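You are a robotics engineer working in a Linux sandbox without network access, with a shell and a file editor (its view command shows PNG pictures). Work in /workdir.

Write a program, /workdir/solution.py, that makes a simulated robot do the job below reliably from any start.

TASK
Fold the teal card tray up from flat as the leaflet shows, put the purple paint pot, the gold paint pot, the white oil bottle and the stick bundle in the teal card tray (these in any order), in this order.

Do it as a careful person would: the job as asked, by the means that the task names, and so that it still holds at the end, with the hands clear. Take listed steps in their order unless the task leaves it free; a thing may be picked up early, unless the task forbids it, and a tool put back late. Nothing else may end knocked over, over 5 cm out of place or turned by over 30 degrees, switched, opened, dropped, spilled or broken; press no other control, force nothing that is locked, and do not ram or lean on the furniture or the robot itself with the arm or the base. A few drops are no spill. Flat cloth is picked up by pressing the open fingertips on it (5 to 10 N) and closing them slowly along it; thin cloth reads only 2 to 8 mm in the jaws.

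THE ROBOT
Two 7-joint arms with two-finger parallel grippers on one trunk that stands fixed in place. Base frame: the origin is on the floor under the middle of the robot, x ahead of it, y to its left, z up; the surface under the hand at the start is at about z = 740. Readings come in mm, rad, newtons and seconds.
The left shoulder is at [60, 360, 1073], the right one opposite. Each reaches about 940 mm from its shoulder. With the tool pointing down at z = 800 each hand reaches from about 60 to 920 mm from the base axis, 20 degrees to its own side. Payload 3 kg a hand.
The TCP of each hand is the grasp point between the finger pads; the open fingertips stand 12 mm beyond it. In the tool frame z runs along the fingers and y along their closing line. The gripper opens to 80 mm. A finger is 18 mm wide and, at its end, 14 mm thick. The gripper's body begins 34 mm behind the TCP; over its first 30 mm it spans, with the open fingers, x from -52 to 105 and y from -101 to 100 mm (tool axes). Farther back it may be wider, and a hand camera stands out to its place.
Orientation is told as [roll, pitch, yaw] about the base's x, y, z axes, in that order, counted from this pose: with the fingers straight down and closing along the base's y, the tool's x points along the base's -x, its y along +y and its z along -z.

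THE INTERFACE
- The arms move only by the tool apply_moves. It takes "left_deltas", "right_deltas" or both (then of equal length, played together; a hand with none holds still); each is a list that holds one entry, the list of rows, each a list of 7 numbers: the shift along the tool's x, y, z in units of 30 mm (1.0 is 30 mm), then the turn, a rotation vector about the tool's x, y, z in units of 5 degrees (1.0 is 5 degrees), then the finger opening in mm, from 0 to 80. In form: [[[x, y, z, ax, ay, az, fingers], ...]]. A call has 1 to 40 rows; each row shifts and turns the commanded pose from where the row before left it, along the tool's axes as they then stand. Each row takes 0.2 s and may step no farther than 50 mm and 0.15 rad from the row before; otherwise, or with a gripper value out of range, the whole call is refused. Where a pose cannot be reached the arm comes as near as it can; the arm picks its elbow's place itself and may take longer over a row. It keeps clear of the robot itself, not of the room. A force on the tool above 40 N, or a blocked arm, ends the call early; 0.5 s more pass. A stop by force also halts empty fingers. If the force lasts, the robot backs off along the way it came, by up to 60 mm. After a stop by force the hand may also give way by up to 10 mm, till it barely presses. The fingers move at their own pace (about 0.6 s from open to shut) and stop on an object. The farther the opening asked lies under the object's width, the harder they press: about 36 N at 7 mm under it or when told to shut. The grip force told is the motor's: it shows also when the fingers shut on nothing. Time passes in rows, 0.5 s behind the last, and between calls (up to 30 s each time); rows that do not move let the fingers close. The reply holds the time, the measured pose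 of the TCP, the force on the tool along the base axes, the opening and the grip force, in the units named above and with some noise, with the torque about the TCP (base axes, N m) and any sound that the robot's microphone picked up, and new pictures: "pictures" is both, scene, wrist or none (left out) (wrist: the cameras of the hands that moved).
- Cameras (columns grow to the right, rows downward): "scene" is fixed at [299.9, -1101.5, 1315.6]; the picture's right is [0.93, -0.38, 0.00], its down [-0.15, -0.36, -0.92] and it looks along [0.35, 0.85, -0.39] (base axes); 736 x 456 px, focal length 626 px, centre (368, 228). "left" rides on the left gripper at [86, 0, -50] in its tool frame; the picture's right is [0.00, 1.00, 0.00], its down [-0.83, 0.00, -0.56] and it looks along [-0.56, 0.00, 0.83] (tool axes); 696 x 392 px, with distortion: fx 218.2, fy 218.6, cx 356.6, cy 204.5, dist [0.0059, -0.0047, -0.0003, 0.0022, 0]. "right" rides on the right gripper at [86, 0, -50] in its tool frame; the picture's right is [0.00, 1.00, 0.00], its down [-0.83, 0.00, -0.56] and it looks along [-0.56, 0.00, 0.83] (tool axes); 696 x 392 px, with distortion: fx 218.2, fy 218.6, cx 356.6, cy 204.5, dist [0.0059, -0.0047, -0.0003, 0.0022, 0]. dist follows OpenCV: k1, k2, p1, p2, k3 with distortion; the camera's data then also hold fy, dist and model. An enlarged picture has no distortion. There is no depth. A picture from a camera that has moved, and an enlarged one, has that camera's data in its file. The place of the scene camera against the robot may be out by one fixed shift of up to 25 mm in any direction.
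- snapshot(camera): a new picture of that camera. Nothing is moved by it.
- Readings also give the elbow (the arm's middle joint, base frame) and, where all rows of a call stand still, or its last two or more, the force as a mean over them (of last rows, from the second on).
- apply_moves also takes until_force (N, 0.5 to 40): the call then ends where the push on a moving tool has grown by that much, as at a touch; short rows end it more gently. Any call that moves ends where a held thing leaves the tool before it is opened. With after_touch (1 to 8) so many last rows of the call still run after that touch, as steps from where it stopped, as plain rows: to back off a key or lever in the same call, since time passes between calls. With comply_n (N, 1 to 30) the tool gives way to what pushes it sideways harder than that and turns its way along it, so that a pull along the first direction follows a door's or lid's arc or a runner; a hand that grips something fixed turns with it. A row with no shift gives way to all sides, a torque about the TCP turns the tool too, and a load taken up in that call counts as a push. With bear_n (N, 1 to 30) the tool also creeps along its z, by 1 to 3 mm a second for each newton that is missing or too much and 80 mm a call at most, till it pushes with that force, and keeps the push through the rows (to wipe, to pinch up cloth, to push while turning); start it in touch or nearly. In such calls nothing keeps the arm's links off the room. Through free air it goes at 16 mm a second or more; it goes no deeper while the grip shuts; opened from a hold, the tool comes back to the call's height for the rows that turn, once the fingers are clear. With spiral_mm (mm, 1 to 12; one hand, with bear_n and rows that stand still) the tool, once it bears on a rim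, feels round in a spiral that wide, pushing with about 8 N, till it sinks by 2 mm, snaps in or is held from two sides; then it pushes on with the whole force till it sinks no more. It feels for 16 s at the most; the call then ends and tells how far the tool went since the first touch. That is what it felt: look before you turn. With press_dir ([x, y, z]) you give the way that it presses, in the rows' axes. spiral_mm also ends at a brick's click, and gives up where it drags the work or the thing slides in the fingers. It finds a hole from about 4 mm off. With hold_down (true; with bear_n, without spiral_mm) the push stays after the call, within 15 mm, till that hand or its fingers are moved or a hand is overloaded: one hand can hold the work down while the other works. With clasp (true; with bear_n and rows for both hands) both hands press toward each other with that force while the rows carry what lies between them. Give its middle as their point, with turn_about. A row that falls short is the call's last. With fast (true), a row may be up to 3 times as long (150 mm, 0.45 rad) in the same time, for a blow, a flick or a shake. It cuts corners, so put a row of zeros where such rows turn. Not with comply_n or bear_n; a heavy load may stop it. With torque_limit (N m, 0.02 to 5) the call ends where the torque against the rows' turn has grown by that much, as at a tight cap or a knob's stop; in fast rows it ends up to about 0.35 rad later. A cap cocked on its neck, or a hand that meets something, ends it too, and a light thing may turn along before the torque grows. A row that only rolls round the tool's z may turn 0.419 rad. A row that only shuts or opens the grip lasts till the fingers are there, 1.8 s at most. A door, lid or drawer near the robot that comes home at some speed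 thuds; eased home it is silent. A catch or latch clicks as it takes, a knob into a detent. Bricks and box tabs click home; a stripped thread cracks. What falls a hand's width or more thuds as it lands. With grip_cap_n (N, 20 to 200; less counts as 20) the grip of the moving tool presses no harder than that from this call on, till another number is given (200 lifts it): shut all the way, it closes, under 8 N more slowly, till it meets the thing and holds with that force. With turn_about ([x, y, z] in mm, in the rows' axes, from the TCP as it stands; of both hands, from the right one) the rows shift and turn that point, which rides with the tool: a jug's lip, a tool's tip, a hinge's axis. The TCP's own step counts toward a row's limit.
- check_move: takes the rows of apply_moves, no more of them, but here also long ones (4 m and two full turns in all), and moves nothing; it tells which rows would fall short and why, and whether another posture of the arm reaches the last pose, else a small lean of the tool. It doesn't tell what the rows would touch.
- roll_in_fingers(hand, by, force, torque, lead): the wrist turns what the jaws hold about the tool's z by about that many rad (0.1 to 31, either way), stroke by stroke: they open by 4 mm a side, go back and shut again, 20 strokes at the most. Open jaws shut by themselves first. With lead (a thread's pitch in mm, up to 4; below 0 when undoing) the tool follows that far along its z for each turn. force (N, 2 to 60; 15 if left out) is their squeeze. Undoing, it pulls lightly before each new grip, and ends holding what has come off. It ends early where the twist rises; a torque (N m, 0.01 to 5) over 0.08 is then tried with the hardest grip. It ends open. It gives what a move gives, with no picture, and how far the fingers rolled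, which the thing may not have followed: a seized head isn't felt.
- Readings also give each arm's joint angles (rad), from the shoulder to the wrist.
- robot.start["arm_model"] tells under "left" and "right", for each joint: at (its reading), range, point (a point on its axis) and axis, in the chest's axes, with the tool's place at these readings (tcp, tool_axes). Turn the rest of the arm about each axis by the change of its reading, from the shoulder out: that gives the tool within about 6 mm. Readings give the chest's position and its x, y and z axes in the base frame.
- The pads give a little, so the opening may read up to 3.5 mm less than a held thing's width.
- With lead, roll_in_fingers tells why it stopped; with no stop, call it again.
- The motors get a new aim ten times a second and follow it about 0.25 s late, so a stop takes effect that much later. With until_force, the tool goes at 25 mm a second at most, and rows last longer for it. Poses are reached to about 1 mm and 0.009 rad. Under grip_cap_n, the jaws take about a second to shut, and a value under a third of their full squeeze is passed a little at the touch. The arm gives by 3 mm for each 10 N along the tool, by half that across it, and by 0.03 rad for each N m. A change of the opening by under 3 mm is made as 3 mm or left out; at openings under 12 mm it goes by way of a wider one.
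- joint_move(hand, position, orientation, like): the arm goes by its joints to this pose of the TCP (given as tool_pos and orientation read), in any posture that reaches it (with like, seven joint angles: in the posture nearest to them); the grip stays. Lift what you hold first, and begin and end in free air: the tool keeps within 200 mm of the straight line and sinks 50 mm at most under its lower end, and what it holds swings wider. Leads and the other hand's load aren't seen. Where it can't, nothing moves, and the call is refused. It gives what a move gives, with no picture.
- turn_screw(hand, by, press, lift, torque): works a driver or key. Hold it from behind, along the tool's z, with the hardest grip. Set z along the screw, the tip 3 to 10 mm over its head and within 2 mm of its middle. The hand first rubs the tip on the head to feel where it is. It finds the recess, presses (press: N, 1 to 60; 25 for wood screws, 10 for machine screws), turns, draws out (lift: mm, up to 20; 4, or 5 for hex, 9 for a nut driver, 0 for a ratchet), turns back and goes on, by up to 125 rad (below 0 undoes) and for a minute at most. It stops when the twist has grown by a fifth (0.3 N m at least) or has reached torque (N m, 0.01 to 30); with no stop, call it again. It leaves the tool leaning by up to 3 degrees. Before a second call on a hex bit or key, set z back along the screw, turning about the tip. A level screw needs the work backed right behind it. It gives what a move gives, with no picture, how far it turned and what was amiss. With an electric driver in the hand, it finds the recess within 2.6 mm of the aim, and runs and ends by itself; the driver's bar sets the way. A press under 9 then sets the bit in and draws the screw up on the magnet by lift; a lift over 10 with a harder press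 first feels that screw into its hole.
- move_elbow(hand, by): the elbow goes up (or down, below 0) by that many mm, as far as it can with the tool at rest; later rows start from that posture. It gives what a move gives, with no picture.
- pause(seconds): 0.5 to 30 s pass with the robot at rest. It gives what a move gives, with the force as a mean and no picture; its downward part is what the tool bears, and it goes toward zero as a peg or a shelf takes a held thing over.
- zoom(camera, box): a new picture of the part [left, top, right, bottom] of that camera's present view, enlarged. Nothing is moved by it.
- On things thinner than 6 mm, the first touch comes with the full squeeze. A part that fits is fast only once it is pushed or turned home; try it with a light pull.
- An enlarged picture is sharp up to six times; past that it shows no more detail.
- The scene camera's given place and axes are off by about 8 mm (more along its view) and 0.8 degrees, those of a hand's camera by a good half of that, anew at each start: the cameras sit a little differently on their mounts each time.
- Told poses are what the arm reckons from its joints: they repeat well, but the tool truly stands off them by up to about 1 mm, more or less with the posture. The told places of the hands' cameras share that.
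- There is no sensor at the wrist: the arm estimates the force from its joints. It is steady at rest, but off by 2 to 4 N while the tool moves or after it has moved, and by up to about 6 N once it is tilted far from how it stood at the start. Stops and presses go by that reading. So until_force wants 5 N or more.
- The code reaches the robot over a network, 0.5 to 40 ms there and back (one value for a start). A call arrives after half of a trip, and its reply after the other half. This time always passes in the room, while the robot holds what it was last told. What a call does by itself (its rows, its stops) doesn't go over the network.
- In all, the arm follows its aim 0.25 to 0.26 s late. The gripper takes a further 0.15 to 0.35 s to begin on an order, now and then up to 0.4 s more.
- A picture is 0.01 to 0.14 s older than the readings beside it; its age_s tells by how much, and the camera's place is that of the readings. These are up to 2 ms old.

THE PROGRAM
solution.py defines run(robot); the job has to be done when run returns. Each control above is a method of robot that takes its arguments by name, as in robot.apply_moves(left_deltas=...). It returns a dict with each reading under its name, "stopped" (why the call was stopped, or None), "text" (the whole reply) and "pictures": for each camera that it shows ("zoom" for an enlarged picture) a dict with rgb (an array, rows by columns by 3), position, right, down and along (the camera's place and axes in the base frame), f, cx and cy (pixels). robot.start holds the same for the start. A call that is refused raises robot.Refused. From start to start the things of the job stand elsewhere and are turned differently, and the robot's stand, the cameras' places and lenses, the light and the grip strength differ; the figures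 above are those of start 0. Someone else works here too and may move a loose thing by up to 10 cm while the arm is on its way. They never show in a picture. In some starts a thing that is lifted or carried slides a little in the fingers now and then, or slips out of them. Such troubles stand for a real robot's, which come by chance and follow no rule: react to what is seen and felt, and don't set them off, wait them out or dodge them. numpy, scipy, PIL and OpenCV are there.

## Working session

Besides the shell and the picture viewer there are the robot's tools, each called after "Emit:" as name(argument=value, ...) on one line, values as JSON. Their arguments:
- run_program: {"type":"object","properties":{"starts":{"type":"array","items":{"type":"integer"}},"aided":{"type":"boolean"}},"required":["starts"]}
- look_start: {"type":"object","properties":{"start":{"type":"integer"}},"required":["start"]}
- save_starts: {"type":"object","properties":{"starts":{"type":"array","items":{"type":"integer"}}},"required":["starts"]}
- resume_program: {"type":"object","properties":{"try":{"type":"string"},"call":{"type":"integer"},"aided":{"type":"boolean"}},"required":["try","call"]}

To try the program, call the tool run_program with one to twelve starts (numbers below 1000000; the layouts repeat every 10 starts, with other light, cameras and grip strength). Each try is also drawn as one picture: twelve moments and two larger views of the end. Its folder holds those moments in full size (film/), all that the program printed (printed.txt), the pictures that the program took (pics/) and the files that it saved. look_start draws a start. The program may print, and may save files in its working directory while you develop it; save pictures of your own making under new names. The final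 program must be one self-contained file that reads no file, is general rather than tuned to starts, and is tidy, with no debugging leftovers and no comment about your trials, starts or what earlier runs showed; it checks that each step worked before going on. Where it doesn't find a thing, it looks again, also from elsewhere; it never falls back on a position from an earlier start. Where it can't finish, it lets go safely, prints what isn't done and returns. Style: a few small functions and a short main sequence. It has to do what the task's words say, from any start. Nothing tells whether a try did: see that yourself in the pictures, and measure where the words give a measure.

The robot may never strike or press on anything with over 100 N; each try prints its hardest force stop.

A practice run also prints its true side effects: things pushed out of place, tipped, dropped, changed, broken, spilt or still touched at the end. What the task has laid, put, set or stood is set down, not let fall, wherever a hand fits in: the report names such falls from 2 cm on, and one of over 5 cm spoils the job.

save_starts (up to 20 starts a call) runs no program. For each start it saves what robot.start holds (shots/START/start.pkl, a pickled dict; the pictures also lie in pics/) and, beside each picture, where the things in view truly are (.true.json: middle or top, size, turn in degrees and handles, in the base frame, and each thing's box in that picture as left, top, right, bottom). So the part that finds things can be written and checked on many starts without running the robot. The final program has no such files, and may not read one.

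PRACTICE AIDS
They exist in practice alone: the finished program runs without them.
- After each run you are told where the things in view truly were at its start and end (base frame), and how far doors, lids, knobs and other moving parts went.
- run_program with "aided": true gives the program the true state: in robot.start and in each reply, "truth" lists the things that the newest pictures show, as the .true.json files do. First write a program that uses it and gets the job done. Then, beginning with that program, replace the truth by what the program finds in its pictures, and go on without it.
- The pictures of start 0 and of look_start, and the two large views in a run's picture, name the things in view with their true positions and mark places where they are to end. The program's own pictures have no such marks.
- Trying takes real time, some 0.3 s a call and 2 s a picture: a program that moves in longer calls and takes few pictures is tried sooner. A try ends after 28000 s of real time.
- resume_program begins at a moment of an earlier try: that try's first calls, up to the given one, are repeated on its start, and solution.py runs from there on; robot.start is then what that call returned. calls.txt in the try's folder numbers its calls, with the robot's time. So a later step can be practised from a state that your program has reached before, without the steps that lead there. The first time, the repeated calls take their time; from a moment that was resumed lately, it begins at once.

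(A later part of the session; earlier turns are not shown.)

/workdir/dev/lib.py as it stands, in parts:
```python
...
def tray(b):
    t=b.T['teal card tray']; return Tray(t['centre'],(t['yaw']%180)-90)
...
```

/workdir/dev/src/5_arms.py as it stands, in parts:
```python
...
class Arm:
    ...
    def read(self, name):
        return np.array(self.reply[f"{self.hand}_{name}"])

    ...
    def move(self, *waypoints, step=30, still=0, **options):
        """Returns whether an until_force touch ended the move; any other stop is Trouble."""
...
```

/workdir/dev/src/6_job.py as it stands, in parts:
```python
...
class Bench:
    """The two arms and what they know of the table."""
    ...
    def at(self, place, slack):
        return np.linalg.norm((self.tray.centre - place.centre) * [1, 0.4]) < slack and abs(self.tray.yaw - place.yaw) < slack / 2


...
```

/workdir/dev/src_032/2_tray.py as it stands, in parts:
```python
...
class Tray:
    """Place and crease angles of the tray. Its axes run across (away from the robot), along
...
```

```bash
cd /workdir; for d in runs/037_*; do echo == $d; grep -n "seat_tabs" $d/joints.txt 2>/dev/null | awk '{print $1,$2,$3,$4,$5,$6,$7}' | tr '\n' ';' | cut -c1-1200; echo; done; ls runs/037_start223
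```

```text
== runs/037_start2010
161:465.9 seat_tabs<roll_end l [582 83 774] [;162:468.5 seat_tabs<roll_end l [584 82 773] [;163:470.2 seat_tabs<roll_end l [583 83 773] [;164:472.6 jaws<seat_tabs l [583 83 773] [;165:473.7 rise<seat_tabs l [583 82 829] [;166:475.2 seat_tabs<roll_end l [582 68 815] [;167:479.4 seat_tabs<roll_end l [583 67 804] [;168:481.1 seat_tabs<roll_end l [582 158 879] [;201:573.0 seat_tabs<roll_end r [ 582 -106 774];202:575.6 seat_tabs<roll_end r [ 584 -106 773];203:577.4 seat_tabs<roll_end r [ 583 -107 773];204:580.0 jaws<seat_tabs r [ 583 -107 773];205:580.9 rise<seat_tabs r [ 583 -106 829];206:582.5 seat_tabs<roll_end r [583 -92 815] [;207:586.6 seat_tabs<roll_end r [583 -91 804] [;208:588.4 seat_tabs<roll_end r [ 583 -182 879];

== runs/037_start2021
197:549.3 seat_tabs<roll_end l [583 88 773] [;198:551.8 seat_tabs<roll_end l [583 88 773] [;199:553.5 seat_tabs<roll_end l [583 88 772] [;200:555.4 jaws<seat_tabs l [583 87 770] [;201:556.3 rise<seat_tabs l [582 87 829] [;202:557.8 seat_tabs<roll_end l [583 73 815] [;203:562.0 seat_tabs<roll_end l [583 72 797] [;204:563.4 seat_tabs<roll_end l [581 87 842] [;240:663.7 seat_tabs<roll_end r [ 583 -102 773];241:666.2 seat_tabs<roll_end r [ 583 -101 772];242:667.9 seat_tabs<roll_end r [ 583 -102 772];243:669.8 jaws<seat_tabs r [ 583 -102 771];244:670.7 rise<seat_tabs r [ 583 -102 829];245:672.2 seat_tabs<roll_end r [583 -88 816] [;246:676.4 seat_tabs<roll_end r [583 -86 804] [;247:678.1 seat_tabs<roll_end r [ 583 -178 879];

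== runs/037_start2032
160:458.9 seat_tabs<roll_end l [584 54 774] [;161:461.4 seat_tabs<roll_end l [585 53 773] [;162:463.2 seat_tabs<roll_end l [584 54 772] [;163:465.1 jaws<seat_tabs l [584 54 771] [;164:466.0 rise<seat_tabs l [584 54 830] [;165:467.6 seat_tabs<roll_end l [584 40 815] [;166:471.7 seat_tabs<roll_end l [585 37 804] [;167:473.4 seat_tabs<roll_end l [584 129 880] [;200:562.1 seat_tabs<roll_end r [ 584 -134 774];201:564.7 seat_tabs<roll_end r [ 584 -134 773];202:566.4 seat_tabs<roll_end r [ 584 -134 773];203:568.8 jaws<seat_tabs r [ 584 -135 773];204:569.7 rise<seat_tabs r [ 584 -135 830];205:571.2 seat_tabs<roll_end r [ 583 -121 816];206:575.4 seat_tabs<roll_end r [ 584 -119 806];207:577.1 seat_tabs<roll_end r [ 584 -210 879];

== runs/037_start2043
162:467.4 seat_tabs<roll_end l [583 61 774] [;163:470.0 seat_tabs<roll_end l [584 60 773] [;164:471.7 seat_tabs<roll_end l [584 61 772] [;165:474.1 jaws<seat_tabs l [584 61 772] [;166:475.0 rise<seat_tabs l [583 61 830] [;167:476.6 seat_tabs<roll_end l [583 47 815] [;168:480.7 seat_tabs<roll_end l [584 46 807] [;169:482.4 seat_tabs<roll_end l [582 137 879] [;202:572.3 seat_tabs<roll_end r [ 585 -128 773];203:574.9 seat_tabs<roll_end r [ 585 -127 772];204:576.6 seat_tabs<roll_end r [ 584 -128 772];205:579.4 jaws<seat_tabs r [ 584 -129 771];206:580.3 rise<seat_tabs r [ 584 -127 829];207:581.8 seat_tabs<roll_end r [ 584 -113 815];208:586.0 seat_tabs<roll_end r [ 585 -112 804];209:587.7 seat_tabs<roll_end r [ 585 -202 879];

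== runs/037_start2054
161:471.4 seat_tabs<roll_end l [583 38 774] [;162:474.0 seat_tabs<roll_end l [584 38 773] [;163:475.7 seat_tabs<roll_end l [584 38 773] [;164:477.7 jaws<seat_tabs l [583 37 770] [;165:478.6 rise<seat_tabs l [583 38 830] [;166:480.2 seat_tabs<roll_end l [583 23 815] [;167:484.3 seat_tabs<roll_end l [583 22 798] [;168:485.8 seat_tabs<roll_end l [581 38 843] [;204:584.5 seat_tabs<roll_end r [ 582 -151 773];205:587.0 seat_tabs<roll_end r [ 583 -151 772];206:588.8 seat_tabs<roll_end r [ 582 -151 772];207:591.1 jaws<seat_tabs r [ 582 -151 772];208:592.1 rise<seat_tabs r [ 582 -151 829];209:593.6 seat_tabs<roll_end r [ 582 -137 815];210:597.8 seat_tabs<roll_end r [ 583 -135 804];211:599.5 seat_tabs<roll_end r [ 582 -227 879];

== runs/037_start2065
161:463.4 seat_tabs<roll_end l [582 61 773] [;162:465.9 seat_tabs<roll_end l [583 60 772] [;163:467.6 seat_tabs<roll_end l [583 61 772] [;164:469.4 jaws<seat_tabs l [583 61 770] [;165:470.3 rise<seat_tabs l [582 61 830] [;166:471.9 seat_tabs<roll_end l [582 47 815] [;167:476.0 seat_tabs<roll_end l [583 45 804] [;168:477.9 seat_tabs<roll_end l [582 137 879] [;201:569.2 seat_tabs<roll_end r [ 584 -128 774];202:571.7 seat_tabs<roll_end r [ 585 -127 773];203:573.5 seat_tabs<roll_end r [ 585 -127 773];204:575.4 jaws<seat_tabs r [ 584 -128 770];205:576.3 rise<seat_tabs r [ 584 -127 830];206:577.9 seat_tabs<roll_end r [ 584 -113 815];207:582.0 seat_tabs<roll_end r [ 584 -112 804];208:583.8 seat_tabs<roll_end r [ 585 -202 879];

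== runs/037_start2076
161:462.5 seat_tabs<roll_end l [584 93 773] [;162:465.0 seat_tabs<roll_end l [585 92 772] [;163:466.8 seat_tabs<roll_end l [584 93 772] [;164:468.7 jaws<seat_tabs l [584 92 770] [;165:469.6 rise<seat_tabs l [584 92 829] [;166:471.1 seat_tabs<roll_end l [585 78 816] [;167:475.2 seat_tabs<roll_end l [585 77 804] [;168:476.9 seat_tabs<roll_end l [583 168 878] [;201:566.4 seat_tabs<roll_end r [585 -96 774] [;202:568.9 seat_tabs<roll_end r [585 -96 773] [;203:570.6 seat_tabs<roll_end r [585 -96 772] [;204:573.2 jaws<seat_tabs r [585 -96 772] [;205:574.3 rise<seat_tabs r [585 -96 830] [;206:575.8 seat_tabs<roll_end r [585 -81 816] [;207:579.9 seat_tabs<roll_end r [585 -80 804] [;208:581.6 seat_tabs<roll_end r [ 585 -172 880];

== runs/037_start2087
161:467.5 seat_tabs<roll_end l [585 75 774] [;162:470.0 seat_tabs<roll_end l [586 74 773] [;163:471.8 seat_tabs<roll_end l [586 74 773] [;164:473.5 jaws<seat_tabs l [585 73 771] [;165:474.4 rise<seat_tabs l [585 74 829] [;166:475.9 seat_tabs<roll_end l [585 59 816] [;167:480.1 seat_tabs<roll_end l [586 58 804] [;168:481.8 seat_tabs<roll_end l [585 149 879] [;201:571.5 seat_tabs<roll_end r [ 584 -115 774];202:574.1 seat_tabs<roll_end r [ 585 -115 773];203:575.8 seat_tabs<roll_end r [ 585 -115 773];204:577.8 jaws<seat_tabs r [ 585 -115 771];205:578.7 rise<seat_tabs r [ 585 -115 830];206:580.2 seat_tabs<roll_end r [ 585 -101 815];207:584.4 seat_tabs<roll_end r [ 585 -100 806];208:586.1 seat_tabs<roll_end r [ 584 -190 879];

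== runs/037_start2098
161:462.2 seat_tabs<roll_end l [581 57 774] [;162:464.8 seat_tabs<roll_end l [582 56 773] [;163:466.5 seat_tabs<roll_end l [582 57 772] [;164:468.2 jaws<seat_tabs l [582 57 771] [;165:469.1 rise<seat_tabs l [582 57 829] [;166:470.7 seat_tabs<roll_end l [582 43 816] [;167:474.8 seat_tabs<roll_end l [582 41 806] [;168:476.5 seat_tabs<roll_end l [580 133 879] [;201:565.5 seat_tabs<roll_end r [ 583 -131 774];202:567.4 jaws<seat_tabs r [ 583 -131 774];203:569.5 seat_tabs<roll_end r [ 582 -133 774];204:572.1 seat_tabs<roll_end r [ 584 -132 773];205:573.8 seat_tabs<roll_end r [ 583 -132 772];206:576.4 jaws<seat_tabs r [ 582 -133 772];207:577.3 rise<seat_tabs r [ 582 -132 830];208:578.8 seat_tabs<roll_end r [ 583 -118 816];209:583.0 seat_tabs<roll_end r [ 583 -117 804];210:584.7 seat_tabs<roll_end r [ 582 -207 878];

== runs/037_start2109
161:463.9 seat_tabs<roll_end l [583 49 773] [;162:466.4 seat_tabs<roll_end l [583 49 772] [;163:468.2 seat_tabs<roll_end l [583 50 772] [;164:470.1 jaws<seat_tabs l [583 50 771] [;165:471.0 rise<seat_tabs l [583 49 830] [;166:472.5 seat_tabs<roll_end l [583 36 816] [;167:476.6 seat_tabs<roll_end l [583 33 804] [;168:478.4 seat_tabs<roll_end l [582 124 879] [;201:566.5 seat_tabs<roll_end r [ 583 -139 773];202:569.0 seat_tabs<roll_end r [ 584 -139 773];203:570.8 seat_tabs<roll_end r [ 584 -139 772];204:572.7 jaws<seat_tabs r [ 584 -139 770];205:573.6 rise<seat_tabs r [ 583 -140 829];206:575.1 seat_tabs<roll_end r [ 583 -126 816];207:579.2 seat_tabs<roll_end r [ 584 -123 804];208:581.0 seat_tabs<roll_end r [ 584 -215 879];

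== runs/037_start2115
161:466.5 seat_tabs<roll_end l [583 65 773] [;162:468.5 jaws<seat_tabs l [584 65 773] [;163:470.6 seat_tabs<roll_end l [583 66 774] [;164:473.1 seat_tabs<roll_end l [584 65 773] [;165:474.9 seat_tabs<roll_end l [584 66 772] [;166:477.7 jaws<seat_tabs l [583 66 772] [;167:478.6 rise<seat_tabs l [583 66 829] [;168:480.1 seat_tabs<roll_end l [583 51 815] [;169:484.3 seat_tabs<roll_end l [584 50 804] [;170:486.2 seat_tabs<roll_end l [583 141 879] [;203:575.6 seat_tabs<roll_end r [ 584 -123 774];204:578.1 seat_tabs<roll_end r [ 585 -122 773];205:579.8 seat_tabs<roll_end r [ 585 -123 772];206:582.2 jaws<seat_tabs r [ 584 -123 772];207:583.1 rise<seat_tabs r [ 584 -122 829];208:584.7 seat_tabs<roll_end r [ 584 -109 816];209:588.8 seat_tabs<roll_end r [ 585 -107 804];210:590.5 seat_tabs<roll_end r [ 585 -199 879];

== runs/037_start223
162:472.6 seat_tabs<roll_end l [581 62 774] [;163:475.1 seat_tabs<roll_end l [583 61 773] [;164:476.8 seat_tabs<roll_end l [582 61 773] [;165:479.2 jaws<seat_tabs l [582 61 773] [;166:480.1 rise<seat_tabs l [582 61 830] [;167:481.6 seat_tabs<roll_end l [581 47 815] [;168:485.8 seat_tabs<roll_end l [582 46 804] [;169:487.5 seat_tabs<roll_end l [581 137 880] [;202:579.6 seat_tabs<roll_end r [ 582 -127 773];203:582.2 seat_tabs<roll_end r [ 583 -127 773];204:583.9 seat_tabs<roll_end r [ 583 -128 772];205:585.9 jaws<seat_tabs r [ 583 -127 771];206:586.8 rise<seat_tabs r [ 582 -127 829];207:588.3 seat_tabs<roll_end r [ 583 -113 816];208:592.5 seat_tabs<roll_end r [ 583 -112 804];209:594.2 seat_tabs<roll_end r [ 583 -203 880];

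calls.txt
film
film.png
joints.txt
log.pkl
pics
printed.txt
solution.py
```

```bash
cd /workdir; grep -n "" runs/037_start2054/calls.txt | sed -n 195,215p | cut -c1-200; sed -n 158,175p runs/037_start2054/joints.txt; dev/pr 037_start2054 | sed -n 1,24p
```

```text
195:195 474.0 s apply_moves
196:196 475.7 s apply_moves
197:197 477.7 s apply_moves
198:198 478.6 s apply_moves
199:199 480.2 s apply_moves
200:200 484.3 s apply_moves
201:201 485.8 s apply_moves
202:202 487.7 s apply_moves
203:203 489.4 s apply_moves
204:204 492.9 s apply_moves
205:205 494.5 s apply_moves
206:206 495.4 s apply_moves
207:207 496.8 s joint_move
208:208 498.8 s apply_moves
209:209 500.9 s joint_move
210:210 502.4 s apply_moves
211:211 502.5 s snapshot
212:212 502.5 s snapshot
213:213 508.5 s joint_move
214:214 510.2 s apply_moves
215:215 514.4 s apply_moves
457.2 come_down<roll_end l [584 171 821] [ 11  25   7 125  -7  29  24] [ 264  307 1323]
462.7 roll_end<close_end l [583  45 813] [ 20  33  10 113 -10  34  37] [ 281  261 1291]
469.1 roll_end<close_end l [583  31 774] [ 22  39   9 110 -11  31  39] [ 297  247 1266]
471.4 seat_tabs<roll_end l [583  38 774] [ 22  38   9 111 -11  30  39] [ 297  250 1268]
474.0 seat_tabs<roll_end l [584  38 773] [ 28  40   4 106 -16  39  45] [ 289  226 1261]
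475.7 seat_tabs<roll_end l [584  38 773] [ 22  38   9 110 -11  30  39] [ 297  249 1267]
477.7 jaws<seat_tabs l [583  37 770] [ 22  39   9 110 -11  30  39] [ 298  248 1266]
478.6 rise<seat_tabs l [583  38 830] [ 21  31  10 112  -9  36  37] [ 274  261 1299]
480.2 seat_tabs<roll_end l [583  23 815] [ 22  34  10 110 -10  35  39] [ 281  252 1287]
484.3 seat_tabs<roll_end l [583  22 798] [ 22  36   9 110 -10  33  39] [ 287  248 1278]
485.8 seat_tabs<roll_end l [581  38 843] [ 20  29  11 114  -8  35  35] [ 268  266 1307]
487.7 jaws<withdraw l [581  36 844] [ 20  29  11 114  -8  35  35] [ 268  266 1307]
489.4 shift<withdraw l [579  32 886] [ 19  25  13 114  -5  39  33] [ 250  274 1325]
492.9 jaws<withdraw r [637 -86 795] [  7  40  18 106 -15  35 -55] [ 319 -300 1264]
494.5 shift<withdraw r [ 639 -109  828] [  5  35  18 108 -15  37 -57] [ 303 -311 1286]
495.4 rise<withdraw r [ 639 -111  888] [  3  28  21 109 -12  43 -59] [ 276 -318 1313]
496.8 stand_by<survey l [543 128 954] [  4   5  18 132  20  37   7] [ 164  324 1380]
498.8 swing<stand_by l [542 127 954] [  4   5  18 132  20  37   7] [ 164  324 1380]
t6 [723.9 -61.2  -2.9] -6 -2 0 0 0 0 0 0 0 0 fit 0.008 err [-6.1  1.8  0.1]  true 0 0 0 0 0 -99 0 0 0 0 el 346 -346
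cal [-1.1  4.  -1.1  0.4  0.4 -0.2  0.9  5.8  3.6 -0.1  0.2 -0.1] station [582.9 -57.   -0.3] err [-0.2  0.4 -0.1]  true 0 0 0 0 0 0 0 0 0 0
t57 [602.  -54.5   0.6] 0 -2 0 0 0 0 0 0 0 0 fit 0.002 err [ 1.   1.5 -0.4]  true 0 0 0 0 0 0 0 0 0 0 el 362 -368
t78 [578.  -57.8  -0.8] 1 2 0 0 0 0 0 0 0 0 fit 0.002 err [-1.   0.2 -0.8]  true 0 0 0 0 0 0 0 0 0 0 el 362 -368
t125 [585.7 -58.7   0.1] 78 -1 0 0 0 0 0 0 0 0 fit 0.010 err [3.7 0.3 0.1]  true 82 1 -1 -1 0 1 0 0 0 0 el 326 -344
t161 [581.2 -53.5  -0.7] 2 80 0 0 0 0 0 0 0 0 fit 0.002 err [-0.8  0.5 -0.7]  true 1 82 1 0 -1 -1 0 0 0 0 el 362 -345
t206 [587.7 -54.7  -0. ] 78 85 0 0 0 0 0 0 0 0 fit 0.009 err [ 2.7  0.3 -0. ]  true 82 82 -1 -1 -1 -1 0 0 0 0 el 326 -345
t253 [585.3 -58.   -0.6] 79 84 0 91 0 0 0 0 0 0 fit 0.009 err [ 2.3  1.  -0.6]  true 82 82 -1 93 -1 -1 0 0 0 0 el 326 -346
t299 [585.3 -57.   -0.5] 79 84 0 91 0 92 0 0 0 0 fit 0.009 err [ 2.3  0.  -0.5]  true 82 82 -1 93 -1 92 0 0 0 0 el 326 -345
t345 [584.3 -57.   -1. ] 81 83 89 91 0 92 0 0 0 0 fit 0.008 err [ 1.3  1.  -1. ]  true 82 82 91 93 -1 92 0 0 0 0 el 325 -345
t392 [584.1 -55.9  -0.8] 80 84 89 91 92 92 0 0 0 0 fit 0.009 err [ 2.1  0.1 -0.8]  true 82 82 91 93 93 92 0 0 0 0 el 326 -345
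t442 [584.9 -56.8  -0.8] 81 83 89 91 92 92 0 44 0 10 fit 0.009 err [ 1.9  0.2 -0.8]  true 82 82 91 93 93 92 1 48 0 0 el 324 -345
   t474  heard: click, click
   t486 stopped in row 5 (left hand): the force on the tool passed its limit at 54 N (the readings are from after the stop) 
close an end wall: the left hand stopped: stopped in row 5 (left hand): the force on the tool passed its limit at 54 N (the readings are from after the stop); the commanded pose is now the measured one
t502 [588.3 -18.2  -8.9] 86 92 89 91 92 92 0 82 0 167 fit 0.010 err [ 2.3 -0.2 -0.9]  true 88 90 90 90 83 90 1 90 2 179 el 325 -345
t555 [583.8 -58.7  -1. ] 90 91 89 91 92 92 48 82 6 167 fit 0.007 err [ 1.8 -0.7 -1. ]  true 91 89 90 90 90 90 48 90 2 179 el 325 -344
   t587  heard: click, click
t610 [584.6 -57.3  -0.7] 89 92 89 91 92 92 90 82 180 167 fit 0.006 err [ 1.6 -1.3 -0.7]  true -99 90 90 90 90 90 90 90 179 179 el 325 -345
t635 [644.8 -56.3  -0.6] 90 92 89 91 92 92 90 82 180 167 fit 0.006 err [ 1.8 -0.3 -0.6]  true 90 90 90 90 90 90 90 90 179 179 el 362 -350
   seen [('stic', ([ 811.1, -388.3,  747.5]), 0.85), ('whit', ([ 675.4, -384.9,  749. ]), 0.75), ('purp', ([831.8, 376.4, 749. ]), 0.86), ('gold', ([747.4, 304.6, 749. ]), 0.88)]
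   close stick bundle (([ 811.2, -389.7,  749. ]), -2, 0.91) 0 -6 0
   true [811.0, -390.0, 759.0] -1.0 0 [749.0, 770.0]
   watch [643.4 -76.8  -0.6] 0.006 0.000 16.4
```

```bash
cd /workdir/dev; cat > p3.py <<'EOF'
def run(robot):
    from PIL import Image
    np.set_printoptions(precision=1,suppress=True,linewidth=200)
    b=Bench(robot); arm=b.arms['left']; arm.opening=0.; tray=Tray([582.9,-57],-0.3); s=1
    def show(tag):
        d={}
        for c in ('scene','left'):
            r=robot.snapshot(camera=c)
            d.update({t['name'][15:]:t["now"] for t in r.get('truth') or [] if 'now' in t and ('top' in t['name'] or 'inner' in t['name'] or 'outer' in t['name']) and t['now']>20})
            tr=[t for t in r['truth'] if t['name']=='teal card tray']
        r=arm.reply
        print(tag,arm.read('tool_pos'),arm.read('ft_force'),arm.read('width'),'| R',r['right_tool_pos'],r['right_ft_force'],d,tr and (tr[0]['centre'],tr[0]['yaw'],tr[0].get('tilt')))
        z=robot.zoom(camera='scene',box=[200,180,400,330])['pictures']['zoom']['rgb']
        Image.fromarray(z).save(f'z_{tag}.png')
    arm.move((tray.at(0,80.5,76),),still=2)
    show('a')
    for h in (68,64,61,57.5):
        arm.move((tray.at(0,80.5,h),),step=2,still=3); show(f'b{h}')
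    arm.move(still=8); show('c')
    for h in (62,68,76,90):
        arm.move((tray.at(0,80.5,h),),step=2,still=3); show(f'd{h}')
    print("\n"*2500)
EOF
./mk2 p3.py
```

```text
(no output)
```

Emit:
resume_program(try="037_start2054", call=199, aided=true)

```text
start 2054: the program ran to its end; ended at 501 s after 40 calls; force stops 0; side effects: kit tray back is still touched; picture: runs/043_start2054/film.png
truly, at the start (base frame, mm): teal card tray middle [730.0, -63.0, 741.0], turned 87.0 degrees; purple paint pot middle [830.0, 375.0, 771.0], turned 131.0 degrees; teal card tray inside top [726.0, -63.0, 743.0], turned 87.0 degrees; gold paint pot middle [746.0, 303.0, 771.0], turned 131.0 degrees; white oil bottle middle [676.0, -387.0, 781.0], turned -91.0 degrees; stick bundle middle [811.0, -390.0, 759.0], turned -1.0 degrees; teal card tray right back ear middle [649.0, 63.0, 741.0], turned to 0.0 degrees (shut 90.0, open 0.0); teal card tray right inner wall middle [739.0, 121.0, 741.0], turned to 0.0 degrees (shut 90.0, open 0.0); teal card tray right wall top middle [737.0, 91.0, 741.0], turned to 0.0 degrees (shut 90.0, open 0.0); teal card tray right outer wall middle [736.0, 62.0, 741.0], turned to 0.0 degrees (shut 90.0, open 0.0); teal card tray back wall middle [642.0, -59.0, 741.0], turned to 0.0 degrees (shut 90.0, open 0.0); teal card tray left back ear middle [637.0, -181.0, 741.0], turned to 0.0 degrees (shut 90.0, open 0.0); teal card tray left inner wall middle [721.0, -247.0, 741.0], turned to 0.0 degrees (shut 90.0, open 0.0); teal card tray left wall top middle [722.0, -218.0, 741.0], turned to 0.0 degrees (shut 90.0, open 0.0); teal card tray right front ear middle [822.0, 54.0, 741.0], turned to 0.0 degrees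 (shut 90.0, open 0.0); teal card tray left outer wall middle [724.0, -188.0, 741.0], turned to 0.0 degrees (shut 90.0, open 0.0)
truly, at the end (base frame, mm): teal card tray middle [583.0, -57.0, 742.0], turned -90.0 degrees; purple paint pot middle [830.0, 375.0, 771.0], turned 131.0 degrees; teal card tray inside top [587.0, -57.0, 743.0], turned -90.0 degrees; gold paint pot middle [746.0, 303.0, 771.0], turned 131.0 degrees; white oil bottle middle [676.0, -387.0, 781.0], turned -91.0 degrees; stick bundle middle [811.0, -390.0, 759.0], turned -1.0 degrees; teal card tray right back ear middle [617.0, -151.0, 767.0], turned to 92.6 degrees (shut 90.0, open 0.0); teal card tray left wall top middle [583.0, 38.0, 795.0], turned to 90.6 degrees (shut 90.0, open 0.0); teal card tray left inner wall middle [583.0, 34.0, 768.0], turned to 88.6 degrees (shut 90.0, open 0.0); teal card tray left outer wall middle [583.0, 41.0, 768.0], turned to 89.4 degrees (shut 90.0, open 0.0); teal card tray back wall middle [644.0, -57.0, 768.0], turned to 89.9 degrees (shut 90.0, open 0.0); teal card tray left front ear middle [548.0, 38.0, 768.0], turned to 89.5 degrees (shut 90.0, open 0.0); teal card tray left back ear middle [618.0, 38.0, 767.0], turned to 89.5 degrees (shut 90.0, open 0.0); teal card tray right outer wall middle [583.0, -182.0, 742.0], turned to 0.5 degrees (shut 90.0, open 0.0); teal card tray right front ear middle [547.0, -151.0, 768.0], turned to 90.9 degrees (shut 90.0, open 0.0); teal card tray right wall top middle [582.0, -212.0, 742.0], turned to 0.0 degrees (shut 90.0, open 0.0)
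truly, parts that move: teal card tray right back ear turns from 90 (shut) to 0 (open) degrees: 0 at the start, -7.2 to 156.8 on the way, 92.6 at the end; teal card tray right inner wall turns from 90 (shut) to 0 (open) degrees: 0 at the start, 0 to 0 on the way, -0 at the end; teal card tray right wall top turns from 90 (shut) to 0 (open) degrees: 0 at the start, 0 to 0.1 on the way, 0 at the end; teal card tray right outer wall turns from 90 (shut) to 0 (open) degrees: 0 at the start, 0 to 1.6 on the way, 0.5 at the end; teal card tray back wall turns from 90 (shut) to 0 (open) degrees: 0 at the start, 0 to 138 on the way, 89.9 at the end; teal card tray left back ear turns from 90 (shut) to 0 (open) degrees: 0 at the start, -7.2 to 155.4 on the way, 89.5 at the end; teal card tray left inner wall turns from 90 (shut) to 0 (open) degrees: 0 at the start, 0 to 109.6 on the way, 88.6 at the end; teal card tray left wall top turns from 90 (shut) to 0 (open) degrees: 0 at the start, 0 to 98.9 on the way, 90.6 at the end
```

```bash
cd /workdir; dev/pr; ls runs/043_start2054; cat dev/mont
```

```text
a [583.4  23.8 815.7] [-0.1 -2.   1.6] 0.0 | R [644.2, -129.4, 769.7] [1.9, 0.0, 1.4] {'left wall top': 78.1, 'left inner wall': 101.0, 'left outer wall': 89.6} ([583.0, -57.0, 742.0], -90.0, 0)
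b68 [583.1  22.9 808. ] [ 0.  -2.7  1.4] 0.0 | R [644.2, -129.5, 769.7] [1.3, 0.1, 1.7] {'left wall top': 78.1, 'left inner wall': 101.0, 'left outer wall': 89.6} ([583.0, -57.0, 742.0], -90.0, 0)
b64 [583.3  22.5 807.3] [-2.2 -1.8  7.5] 0.0 | R [644.2, -129.6, 769.7] [1.8, 0.0, 1.0] {'left wall top': 78.1, 'left inner wall': 101.0, 'left outer wall': 89.9} ([583.0, -57.0, 741.0], -90.0, 0)
b61 [583.3  22.3 806.2] [-3.1 -2.3 11.6] 0.0 | R [644.2, -129.6, 769.8] [2.1, -0.3, 1.3] {'left wall top': 81.8, 'left inner wall': 97.3, 'left outer wall': 90.1} ([583.0, -57.0, 742.0], -90.0, 0)
b57.5 [583.3  22.1 804.9] [-4.  -2.2 15.5] 0.0 | R [644.1, -129.6, 769.8] [2.3, -0.3, 1.4] {'left wall top': 90.6, 'left inner wall': 89.1, 'left outer wall': 90.5} ([583.0, -57.0, 742.0], -90.0, 0)
c [583.4  22.1 804.9] [-3.9 -2.2 15.3] 0.0 | R [644.0, -129.7, 769.8] [2.1, -0.4, 1.4] {'left wall top': 90.6, 'left inner wall': 89.1, 'left outer wall': 90.5} ([583.0, -57.0, 742.0], -90.0, 0)
d62 [584.   22.9 805.4] [-2.4 -2.7  9. ] 0.0 | R [644.1, -129.6, 769.8] [2.0, -0.2, 1.3] {'left wall top': 90.6, 'left inner wall': 88.9, 'left outer wall': 89.5} ([583.0, -57.0, 742.0], -90.0, 0)
d68 [583.3  23.1 808. ] [-1.5 -2.2  0.7] 0.0 | R [644.2, -129.6, 769.7] [1.2, -0.2, 1.4] {'left wall top': 90.6, 'left inner wall': 88.6, 'left outer wall': 89.4} ([583.0, -57.0, 742.0], -90.0, 0)
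d76 [583.5  22.8 816.1] [-1.7 -2.2  0.5] 0.0 | R [644.2, -129.6, 769.8] [0.9, -0.5, 2.0] {'left wall top': 90.6, 'left inner wall': 88.6, 'left outer wall': 89.4} ([583.0, -57.0, 742.0], -90.0, 0)
d90 [583.5  23.4 830.5] [ 1.1 -3.6  0.6] 0.0 | R [644.2, -129.6, 769.8] [0.9, -0.6, 2.2] {'left wall top': 90.6, 'left inner wall': 88.6, 'left outer wall': 89.4} ([583.0, -57.0, 742.0], -90.0, 0)
calls.txt
film
film.png
pics
printed.txt
solution.py
z_a.png
z_b57.5.png
z_b61.png
z_b64.png
z_b68.png
z_c.png
z_d62.png
z_d68.png
z_d76.png
z_d90.png
#!/usr/bin/env python3
# mont RUN [pattern] [cols] [scale] [from:to]
import sys,glob
from PIL import Image,ImageDraw
run=sorted(glob.glob(f'/workdir/runs/{sys.argv[1]}*'))[-1] if sys.argv[1]!='L' else sorted(glob.glob('/workdir/runs/*'),key=lambda s:int(s.split('/')[-1].split('_')[0]))[-1]
pat=sys.argv[2] if len(sys.argv)>2 else 'pics/*zoom.png'; cols=int(sys.argv[3]) if len(sys.argv)>3 else 2; sc=float(sys.argv[4]) if len(sys.argv)>4 else 1
fs=sorted(sum([glob.glob(run+'/'+p) for p in pat.split(',')],[]))
if len(sys.argv)>5:
    a=sys.argv[5]
    fs=eval(f'fs[{a}]') if ':' in a else [fs[int(i)] for i in a.split(',')]
ims=[Image.open(f).convert('RGB') for f in fs]; ims=[i.resize((int(i.width*sc),int(i.height*sc)),Image.LANCZOS) for i in ims]
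w=max(i.width for i in ims); h=max(i.height for i in ims)
W=Image.new('RGB',(w*min(cols,len(ims)),h*((len(ims)+cols-1)//cols)))
for k,i in enumerate(ims):
    ImageDraw.Draw(i).text((3,3),fs[k].split('/')[-1],fill=(255,255,0)); W.paste(i,((k%cols)*w,(k//cols)*h))
W.save('/workdir/pics/a.png'); print(run,len(fs))
```

```bash
cd /workdir/dev; python3 - <<'EOF'
s=open('p3.py').read()
a=s.index("    arm.move((tray.at(0,80.5,76),),still=2)")
s=s[:a]+'''    show('a')
    for h in (60,64,70,80,90):
        arm.move((tray.at(0,80.5,h),),step=2,still=3); show(f'd{h}')
    for k in (1,2,3):
        arm.move((tray.at(0,80.5+k*10,90+5*k),),step=4,still=3); show(f'e{k}')
    print("\\n"*2500)
'''
s=s.replace("box=[200,180,400,330]","box=[230,90,530,330]")
open('p3.py','w').write(s)
EOF
./mk2 p3.py
```

```text
(no output)
```

Emit:
resume_program(try="037_start2054", call=200, aided=true)

```text
start 2054: the program ran to its end; ended at 501 s after 35 calls; force stops 0; side effects: kit tray back is still touched; picture: runs/044_start2054/film.png
truly, at the start (base frame, mm): teal card tray middle [730.0, -63.0, 741.0], turned 87.0 degrees; purple paint pot middle [830.0, 375.0, 771.0], turned 131.0 degrees; teal card tray inside top [726.0, -63.0, 743.0], turned 87.0 degrees; gold paint pot middle [746.0, 303.0, 771.0], turned 131.0 degrees; white oil bottle middle [676.0, -387.0, 781.0], turned -91.0 degrees; stick bundle middle [811.0, -390.0, 759.0], turned -1.0 degrees; teal card tray right back ear middle [649.0, 63.0, 741.0], turned to 0.0 degrees (shut 90.0, open 0.0); teal card tray right inner wall middle [739.0, 121.0, 741.0], turned to 0.0 degrees (shut 90.0, open 0.0); teal card tray right wall top middle [737.0, 91.0, 741.0], turned to 0.0 degrees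 (shut 90.0, open 0.0); teal card tray right outer wall middle [736.0, 62.0, 741.0], turned to 0.0 degrees (shut 90.0, open 0.0); teal card tray back wall middle [642.0, -59.0, 741.0], turned to 0.0 degrees (shut 90.0, open 0.0); teal card tray left back ear middle [637.0, -181.0, 741.0], turned to 0.0 degrees (shut 90.0, open 0.0); teal card tray left inner wall middle [721.0, -247.0, 741.0], turned to 0.0 degrees (shut 90.0, open 0.0); teal card tray left wall top middle [722.0, -218.0, 741.0], turned to 0.0 degrees (shut 90.0, open 0.0); teal card tray right front ear middle [822.0, 54.0, 741.0], turned to 0.0 degrees (shut 90.0, open 0.0); teal card tray left outer wall middle [724.0, -188.0, 741.0], turned to 0.0 degrees (shut 90.0, open 0.0)
truly, at the end (base frame, mm): teal card tray middle [583.0, -57.0, 743.0], turned -90.0 degrees; purple paint pot middle [830.0, 375.0, 771.0], turned 131.0 degrees; teal card tray inside top [587.0, -57.0, 744.0], turned -90.0 degrees; gold paint pot middle [746.0, 303.0, 771.0], turned 131.0 degrees; white oil bottle middle [676.0, -387.0, 781.0], turned -91.0 degrees; stick bundle middle [811.0, -390.0, 759.0], turned -1.0 degrees; teal card tray right back ear middle [617.0, -151.0, 767.0], turned to 92.6 degrees (shut 90.0, open 0.0); teal card tray left wall top middle [583.0, 38.0, 798.0], turned to 78.9 degrees (shut 90.0, open 0.0); teal card tray back wall middle [644.0, -57.0, 770.0], turned to 90.0 degrees (shut 90.0, open 0.0); teal card tray left inner wall middle [583.0, 34.0, 773.0], turned to 100.2 degrees (shut 90.0, open 0.0); teal card tray left outer wall middle [583.0, 42.0, 771.0], turned to 89.6 degrees (shut 90.0, open 0.0); teal card tray left front ear middle [548.0, 38.0, 771.0], turned to 89.5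 degrees (shut 90.0, open 0.0); teal card tray left back ear middle [617.0, 38.0, 770.0], turned to 89.5 degrees (shut 90.0, open 0.0); teal card tray right outer wall middle [583.0, -181.0, 742.0], turned to 1.0 degrees (shut 90.0, open 0.0); teal card tray right front ear middle [547.0, -151.0, 768.0], turned to 90.9 degrees (shut 90.0, open 0.0); teal card tray right wall top middle [583.0, -211.0, 742.0], turned to 0.2 degrees (shut 90.0, open 0.0)
truly, parts that move: teal card tray right back ear turns from 90 (shut) to 0 (open) degrees: 0 at the start, 0 to 92.6 on the way, 92.6 at the end; teal card tray right inner wall turns from 90 (shut) to 0 (open) degrees: 0 at the start, 0 to 0 on the way, 0 at the end; teal card tray right wall top turns from 90 (shut) to 0 (open) degrees: 0 at the start, 0 to 0.2 on the way, 0.2 at the end; teal card tray right outer wall turns from 90 (shut) to 0 (open) degrees: 0 at the start, 0 to 1.1 on the way, 1 at the end; teal card tray back wall turns from 90 (shut) to 0 (open) degrees: 0 at the start, 0 to 90 on the way, 90 at the end; teal card tray left back ear turns from 90 (shut) to 0 (open) degrees: 0 at the start, 0 to 89.5 on the way, 89.5 at the end; teal card tray left inner wall turns from 90 (shut) to 0 (open) degrees: 0 at the start, 0 to 101 on the way, 100.2 at the end; teal card tray left wall top turns from 90 (shut) to 0 (open) degrees: 0 at the start, 0 to 78.9 on the way, 78.9 at the end
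```

```bash
cd /workdir; dev/pr; dev/mont L 'z_a.png,z_d70.png,z_d90.png,z_e2.png' 2 0.8
```

```text
a [583.4  22.6 798.3] [-1.  -6.4  3.7] 0.0 | R [644.1, -128.8, 769.8] [1.7, 2.9, -0.1] {'left wall top': 78.9, 'left inner wall': 100.2, 'left outer wall': 89.6} ([583.0, -56.0, 742.0], -90.0, 0)
d60 [583.2  23.  798.3] [-0.1 -7.2  1. ] 0.0 | R [643.9, -128.4, 769.8] [1.6, 3.6, 0.2] {'left wall top': 78.9, 'left inner wall': 100.2, 'left outer wall': 89.6} ([583.0, -56.0, 742.0], -90.0, 0)
d64 [582.6  23.3 801. ] [ 0.5 -7.7 -1.1] 0.0 | R [643.9, -127.5, 770.7] [0.9, 4.1, 1.4] {'left wall top': 78.9, 'left inner wall': 100.2, 'left outer wall': 89.6} ([582.0, -55.0, 743.0], -90.0, 1)
d70 [582.6  23.3 806.8] [-0.3 -6.8 -2.4] 0.0 | R [644.0, -127.2, 771.4] [0.9, 3.2, 2.6] {'left wall top': 78.9, 'left inner wall': 100.2, 'left outer wall': 89.6} ([582.0, -54.0, 745.0], -90.0, 1)
d80 [583.3  24.3 818.3] [-1.2 -2.9  1.6] 0.0 | R [644.3, -129.7, 770.3] [0.7, -0.2, 0.5] {'left wall top': 78.9, 'left inner wall': 100.2, 'left outer wall': 89.6} ([583.0, -57.0, 743.0], -90.0, 1)
d90 [583.1  24.4 828.7] [-0.1 -2.8  0.9] 0.0 | R [644.2, -129.4, 770.3] [0.7, 0.7, 0.4] {'left wall top': 78.9, 'left inner wall': 100.2, 'left outer wall': 89.6} ([583.0, -56.0, 743.0], -90.0, 1)
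e1 [583.6  34.5 833.7] [-0.4 -1.6  0.1] 0.0 | R [644.2, -129.4, 770.2] [0.7, 0.4, 0.3] {'left wall top': 78.9, 'left inner wall': 100.2, 'left outer wall': 89.6} ([583.0, -56.0, 743.0], -90.0, 1)
e2 [583.1  44.1 838.5] [-0.2 -2.  -0.7] 0.0 | R [644.2, -129.4, 770.2] [0.5, 0.4, 0.4] {'left wall top': 78.9, 'left inner wall': 100.2, 'left outer wall': 89.6} ([583.0, -56.0, 743.0], -90.0, 1)
e3 [583.3  53.7 843.6] [ 0.1 -3.1 -0.2] 0.0 | R [644.2, -129.4, 770.2] [0.7, 0.4, 0.1] {'left wall top': 78.9, 'left inner wall': 100.2, 'left outer wall': 89.6} ([583.0, -57.0, 743.0], -90.0, 1)
/workdir/runs/044_start2054 4
```

View /workdir/pics/a.png

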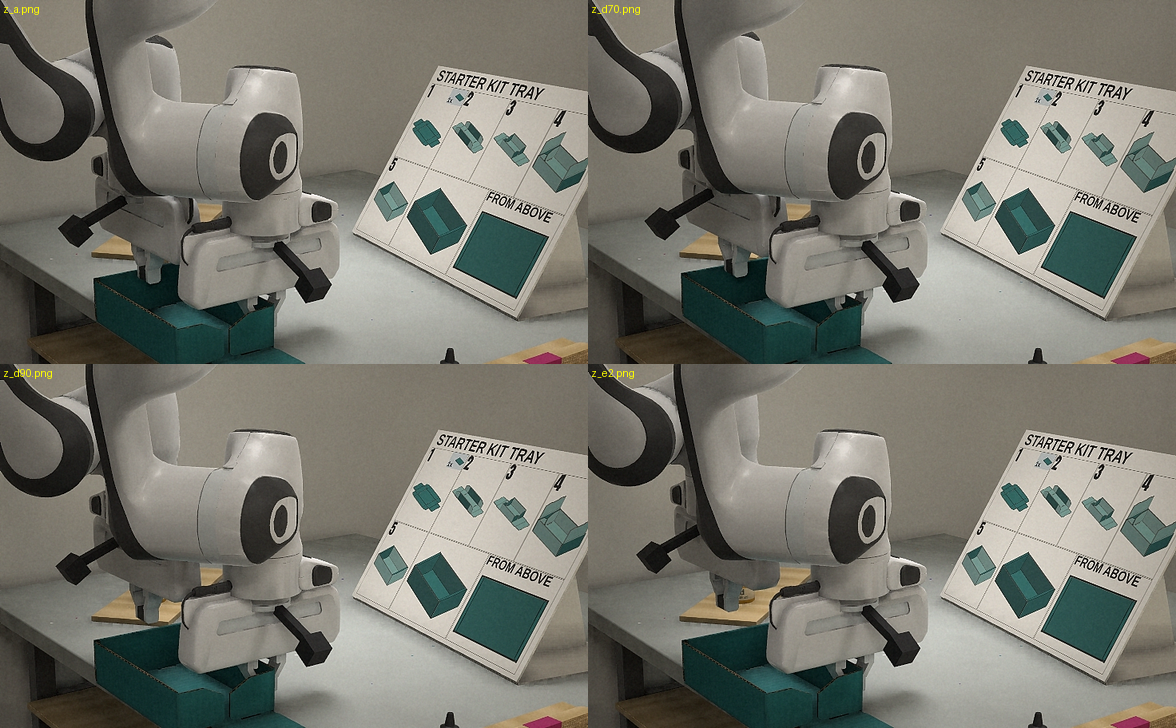

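```bash
cd /workdir; for r in 038 039 040 041 042; do echo == $r; dev/pr $r | wc -l; dev/pr $r | grep -n "SL\|lost" | head -14; done; dev/pr 037_start2087 | tail -22; dev/pr 037_start223 | tail -12;  dev/pr 030_start1008 | grep -v "^t[0-9]" | cut -c1-130 | tail -50
```

```text
== 038
12
== 039
12
== 040
12
== 041
8
== 042
40
3:2 48 17.0 17.0 [-0.4 -0.1 -3.1] 0 SLIDE
4:3 36 29.1 28.8 [ 0.6 -0.2 -5.4] 0 SLIDE
6:5 48 17.0 17.0 [ 0.  -0.5 -3.5] 0 SLIDE
9:8 48 17.0 17.0 [-1.1 -0.4 -3.2] 0 SLIDE
12:11 48 17.0 17.0 [-1.1  0.5 -3.4] 0 SLIDE
15:14 48 17.0 17.0 [-1.4  0.2 -3.7] 0 SLIDE
18:17 48 17.0 17.0 [-3.6 -0.1 -3.9] 0 SLIDE
19:18 36 29.1 29.1 [-1.9 -0.5 -3.7] 0 SLIDE
21:20 48 17.0 17.0 [-3.   0.1 -4. ] 0 SLIDE
24:23 48 17.0 17.0 [-4.7 -0.1 -3.8] 0 SLIDE
t673 [646.5 -20.8  -0.1] 89 92 92 92 93 93 88 88 180 180 fit 0.000 err [ 1.5  0.2 -0.1]  true 90 90 90 90 90 90 90 90 179 179 el 362 -364
   seen [('stic', ([ 6.9, -2. ,  7.9]), 0.89), ('whit', ([ 686.7, -356.6,  748.6]), 0.75), ('purp', ([703.3, 305.1, 748.8]), 0.89), ('gold', ([812.3, 287.7, 749. ]), 0.87)]
   close purple paint pot (([704.1, 304.6, 749. ]), 17, 0.92) 0 0 0
   true [702.0, 305.0, 771.0] -99.0 0 [749.0, 793.0]
   watch [646.9 -20.1   0.2] 0.002 0.001 45.4
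   t714 stopped in row 15 (left hand): touch 
   down -0.10000000000002274 [-1.3 -1.  -0.4] 45.4
t724 [646.4 -20.8  -0.1] 89 92 92 92 93 93 88 88 180 180 fit 0.001 err [ 1.4  0.2 -0.1]  true 90 90 90 90 90 90 90 90 179 179 el 362 -362
   seen [('stic', ([ 7.3, -1.8,  9. ]), 0.89), ('purp', ([-31.9, -37.6,   5.8]), 0.91), ('whit', ([ 686.7, -356.4,  749. ]), 0.75), ('gold', ([812.7, 287.5, 749. ]), 0.87)]
   close gold paint pot (([812.8, 287.4, 749. ]), 5, 0.92) 0 0 0
   true [811.0, 288.0, 771.0] -99.0 0 [749.0, 793.0]
   watch [646.8 -21.7  -0.2] 0.002 0.000 45.4
   t766 stopped in row 15 (left hand): touch 
   down 0.20000000000004547 [-1.4 -1.4  0.1] 45.4
t777 [646.2 -20.7  -0. ] 89 92 92 92 93 93 88 88 180 180 fit 0.001 err [ 1.2  0.3 -0. ]  true 90 90 90 90 90 90 90 90 179 179 el 362 -360
   seen [('stic', ([ 7.6, -1.7,  8.7]), 0.89), ('purp', ([-31.7, -37.7,   3.7]), 0.91), ('gold', ([-31.6,  36.7,   4. ]), 0.9), ('whit', ([ 686.5, -356.9,  747.6]), 0.75)]
   close white oil bottle (([ 686.3, -356.7,  749. ]), -2, 0.78) 0 0 0
   true [686.0, -358.0, 781.0] -81.0 0 [749.0, 813.0]
   t808 stopped in row 6 (right hand): the held thing left the tool 
white oil bottle: the right hand stopped: stopped in row 6 (right hand): the held thing left the tool; the commanded pose is now the measured one
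t818 [646.3 -20.7  -0.1] 89 92 92 92 93 93 88 88 180 180 fit 0.001 err [ 1.3  0.3 -0.1]  true -99 -99 90 90 90 90 90 90 179 179 el 363 -375
   seen [('stic', ([ 8.1, -1.4,  9. ]), 0.89), ('purp', ([-31.4, -37.7,   4.2]), 0.91), ('gold', ([-31.4,  36.5,   4.4]), 0.9), ('whit', ([-17.6,  72.3,   1.6]), 0.45)]
   down 0.39999999999997726 [0.8 0.1 0.5] 45.8
t790 [643.2 -32.6   0.5] 90 91 91 90 91 92 88 89 180 180 fit 0.001 err [0.2 0.4 0.5]  true 90 90 90 90 90 90 90 90 179 179 el 362 -360
   seen [('stic', ([ 5.8, -2. ,  9. ]), 0.9), ('purp', ([-30.7, -39.6,   4.2]), 0.89), ('gold', ([-31.6,  35. ,   4.9]), 0.86), ('whit', ([ 666.7, -372.4,  749. ]), 0.76)]
   close white oil bottle (([ 666.3, -372.1,  749. ]), 4, 0.81) 0 0 0
   true [666.0, -372.0, 781.0] -82.0 0 [749.0, 813.0]
   t819 stopped in row 7 (right hand): the held thing left the tool 
white oil bottle: the right hand stopped: stopped in row 7 (right hand): the held thing left the tool; the commanded pose is now the measured one
t832 [643.4 -32.4   0.5] 90 91 91 90 91 92 88 89 180 180 fit 0.001 err [0.4 0.6 0.5]  true 90 90 90 90 90 90 90 90 179 179 el 363 -376
   seen [('stic', ([ 5.7, -3. ,  9. ]), 0.9), ('purp', ([-30.8, -40.3,   4. ]), 0.85), ('gold', ([-31.7,  34.5,   3.7]), 0.82)]
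   seen [('stic', ([ 5.7, -3. ,  9. ]), 0.9), ('purp', ([-30.7, -39.6,   2.1]), 0.88), ('gold', ([-31.8,  35.6,   3.7]), 0.88)]
   seen [('stic', ([ 6.5, -2.8,  9. ]), 0.92), ('purp', ([-30.7, -39.6,   2.1]), 0.88), ('gold', ([-31.8,  35.6,   3.7]), 0.88)]
Not done: still to be put in the tray: white oil bottle
   true [726.0, 303.0, 771.0] 85.0 0 [749.0, 793.0]
   t895 stopped in row 14 (left hand): touch 
   down -1.2216298017381177 [-0.1 -0.1 -0.4] 45.9
gold paint pot: the card does not look like the tray
   seen [('stic', ([ 8.5, -3.4,  4.7]), 0.9), ('purp', ([-28.9, -38.3,   0. ]), 0.85), ('whit', ([ 667.5, -401.1,  747.5]), 0.76),
   close gold paint pot (([729.7, 304.9, 746.9]), 4, 0.92) 0 0 0
   true [727.0, 304.0, 771.0] 85.0 0 [749.0, 793.0]
   t954 stopped in row 14 (left hand): touch 
   down -0.6047890481742115 [0.7 0.  0.1] 45.5
gold paint pot: the card does not look like the tray
   seen [('stic', ([ 8.8, -3.4,  3.4]), 0.9), ('purp', ([-28.9, -38.4,   0. ]), 0.86), ('whit', ([ 667.5, -401.2,  747. ]), 0.76),
   close gold paint pot (([730. , 306.6, 746.5]), -23, 0.92) 0 0 0
   true [727.0, 305.0, 771.0] 85.0 0 [749.0, 793.0]
   t997 stopped in row 9 (left hand): the held thing left the tool heard: thud
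   down -12.000000000000796 [ 0.3  1.  -0.3] 0.0
gold paint pot: the left hand stopped: stopped in row 9 (left hand): the held thing left the tool; the commanded pose is now the m
   seen [('stic', ([ 8.9, -3.4,  3.9]), 0.9), ('purp', ([-29. , -38.4,   0. ]), 0.85), ('gold', ([692.9, 183.2, 740.3]), 0.86), ('
   close gold paint pot (([692.2, 182.2, 740. ]), -7, 0.92) 0 0 0
   true [691.0, 181.0, 762.0] 80.0 0 [740.0, 784.0]
   t1065 stopped in row 15 (left hand): touch 
   down -1.8999999999999773 [-0.1  0.4 -0.1] 45.5
gold paint pot: the card does not look like the tray
   seen [('stic', ([ 8.8, -3.2,  4.9]), 0.9), ('purp', ([-28.9, -38.4,   0. ]), 0.83), ('gold', ([692.6, 185.2, 740. ]), 0.86), ('
   close gold paint pot (([691.9, 184.3, 740. ]), -30, 0.92) 0 0 0
   true [690.0, 183.0, 762.0] 81.0 0 [740.0, 784.0]
gold paint pot: it is not in the fingers
   seen [('stic', ([ 8.8, -3.1,  4. ]), 0.9), ('purp', ([-28.9, -37.7,   0. ]), 0.82), ('whit', ([ 667.4, -401.5,  746.3]), 0.75)]
   seen [('stic', ([ 8.8, -3.1,  4. ]), 0.9), ('purp', ([-28.8, -38.8,   0. ]), 0.87), ('whit', ([ 667.4, -401.5,  746.3]), 0.75),
   close gold paint pot (([616.4, 202.7, 740. ]), -29, 0.92) 0 0 0
   true [615.0, 201.0, 762.0] 81.0 0 [740.0, 784.0]
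   t1156 stopped in row 7 (left hand): the held thing left the tool heard: thud
   down -12.000000000000568 [ 0.3  0.5 -0.1] 0.0
gold paint pot: the left hand stopped: stopped in row 7 (left hand): the held thing left the tool; the commanded pose is now the m
   seen [('stic', ([ 8.9, -3.3,  4.2]), 0.9), ('purp', ([-29. , -38.4,   0. ]), 0.85), ('whit', ([ 667.7, -400.9,  747. ]), 0.75)]
   seen [('stic', ([ 8.9, -3.3,  4.2]), 0.9), ('purp', ([-28.9, -39. ,   0. ]), 0.87), ('whit', ([ 667.7, -400.9,  747. ]), 0.75),
   close gold paint pot (([601.4, 126.6, 740. ]), 22, 0.92) 0 30 0
   true [601.0, 125.0, 762.0] 80.0 0 [740.0, 784.0]
   t1236 stopped in row 15 (left hand): touch 
   down 1.0 [ 0.9  0.6 -0.1] 45.5
gold paint pot: the card does not look like the tray
   seen [('stic', ([ 9.2, -3.6,  4. ]), 0.9), ('purp', ([-28.7, -38.5,   0. ]), 0.89), ('whit', ([ 667.4, -401.6,  746.2]), 0.76)]
   seen [('stic', ([ 9.2, -3.6,  4. ]), 0.9), ('purp', ([-28.7, -38.5,   0. ]), 0.89), ('whit', ([ 667.4, -401.6,  746.2]), 0.76),
   close gold paint pot (([602.3, 127. , 740. ]), -14, 0.92) 0 -30 0
   true [601.0, 127.0, 762.0] 81.0 0 [740.0, 784.0]
   t1305 stopped in row 15 (left hand): touch 
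   down -0.39999999999997726 [ 0.7  1.4 -0.7] 45.5
gold paint pot: the card does not look like the tray
   seen [('stic', ([ 8.7, -3.3,  4.8]), 0.9), ('purp', ([-29. , -38.3,   0. ]), 0.88), ('whit', ([ 667.5, -401.2,  746.9]), 0.76)]
   t1331 stopped in row 2 (left hand): the arm was blocked 
Not done: the left hand stopped: stopped in row 2 (left hand): the arm was blocked; the commanded pose is now the measured one
```

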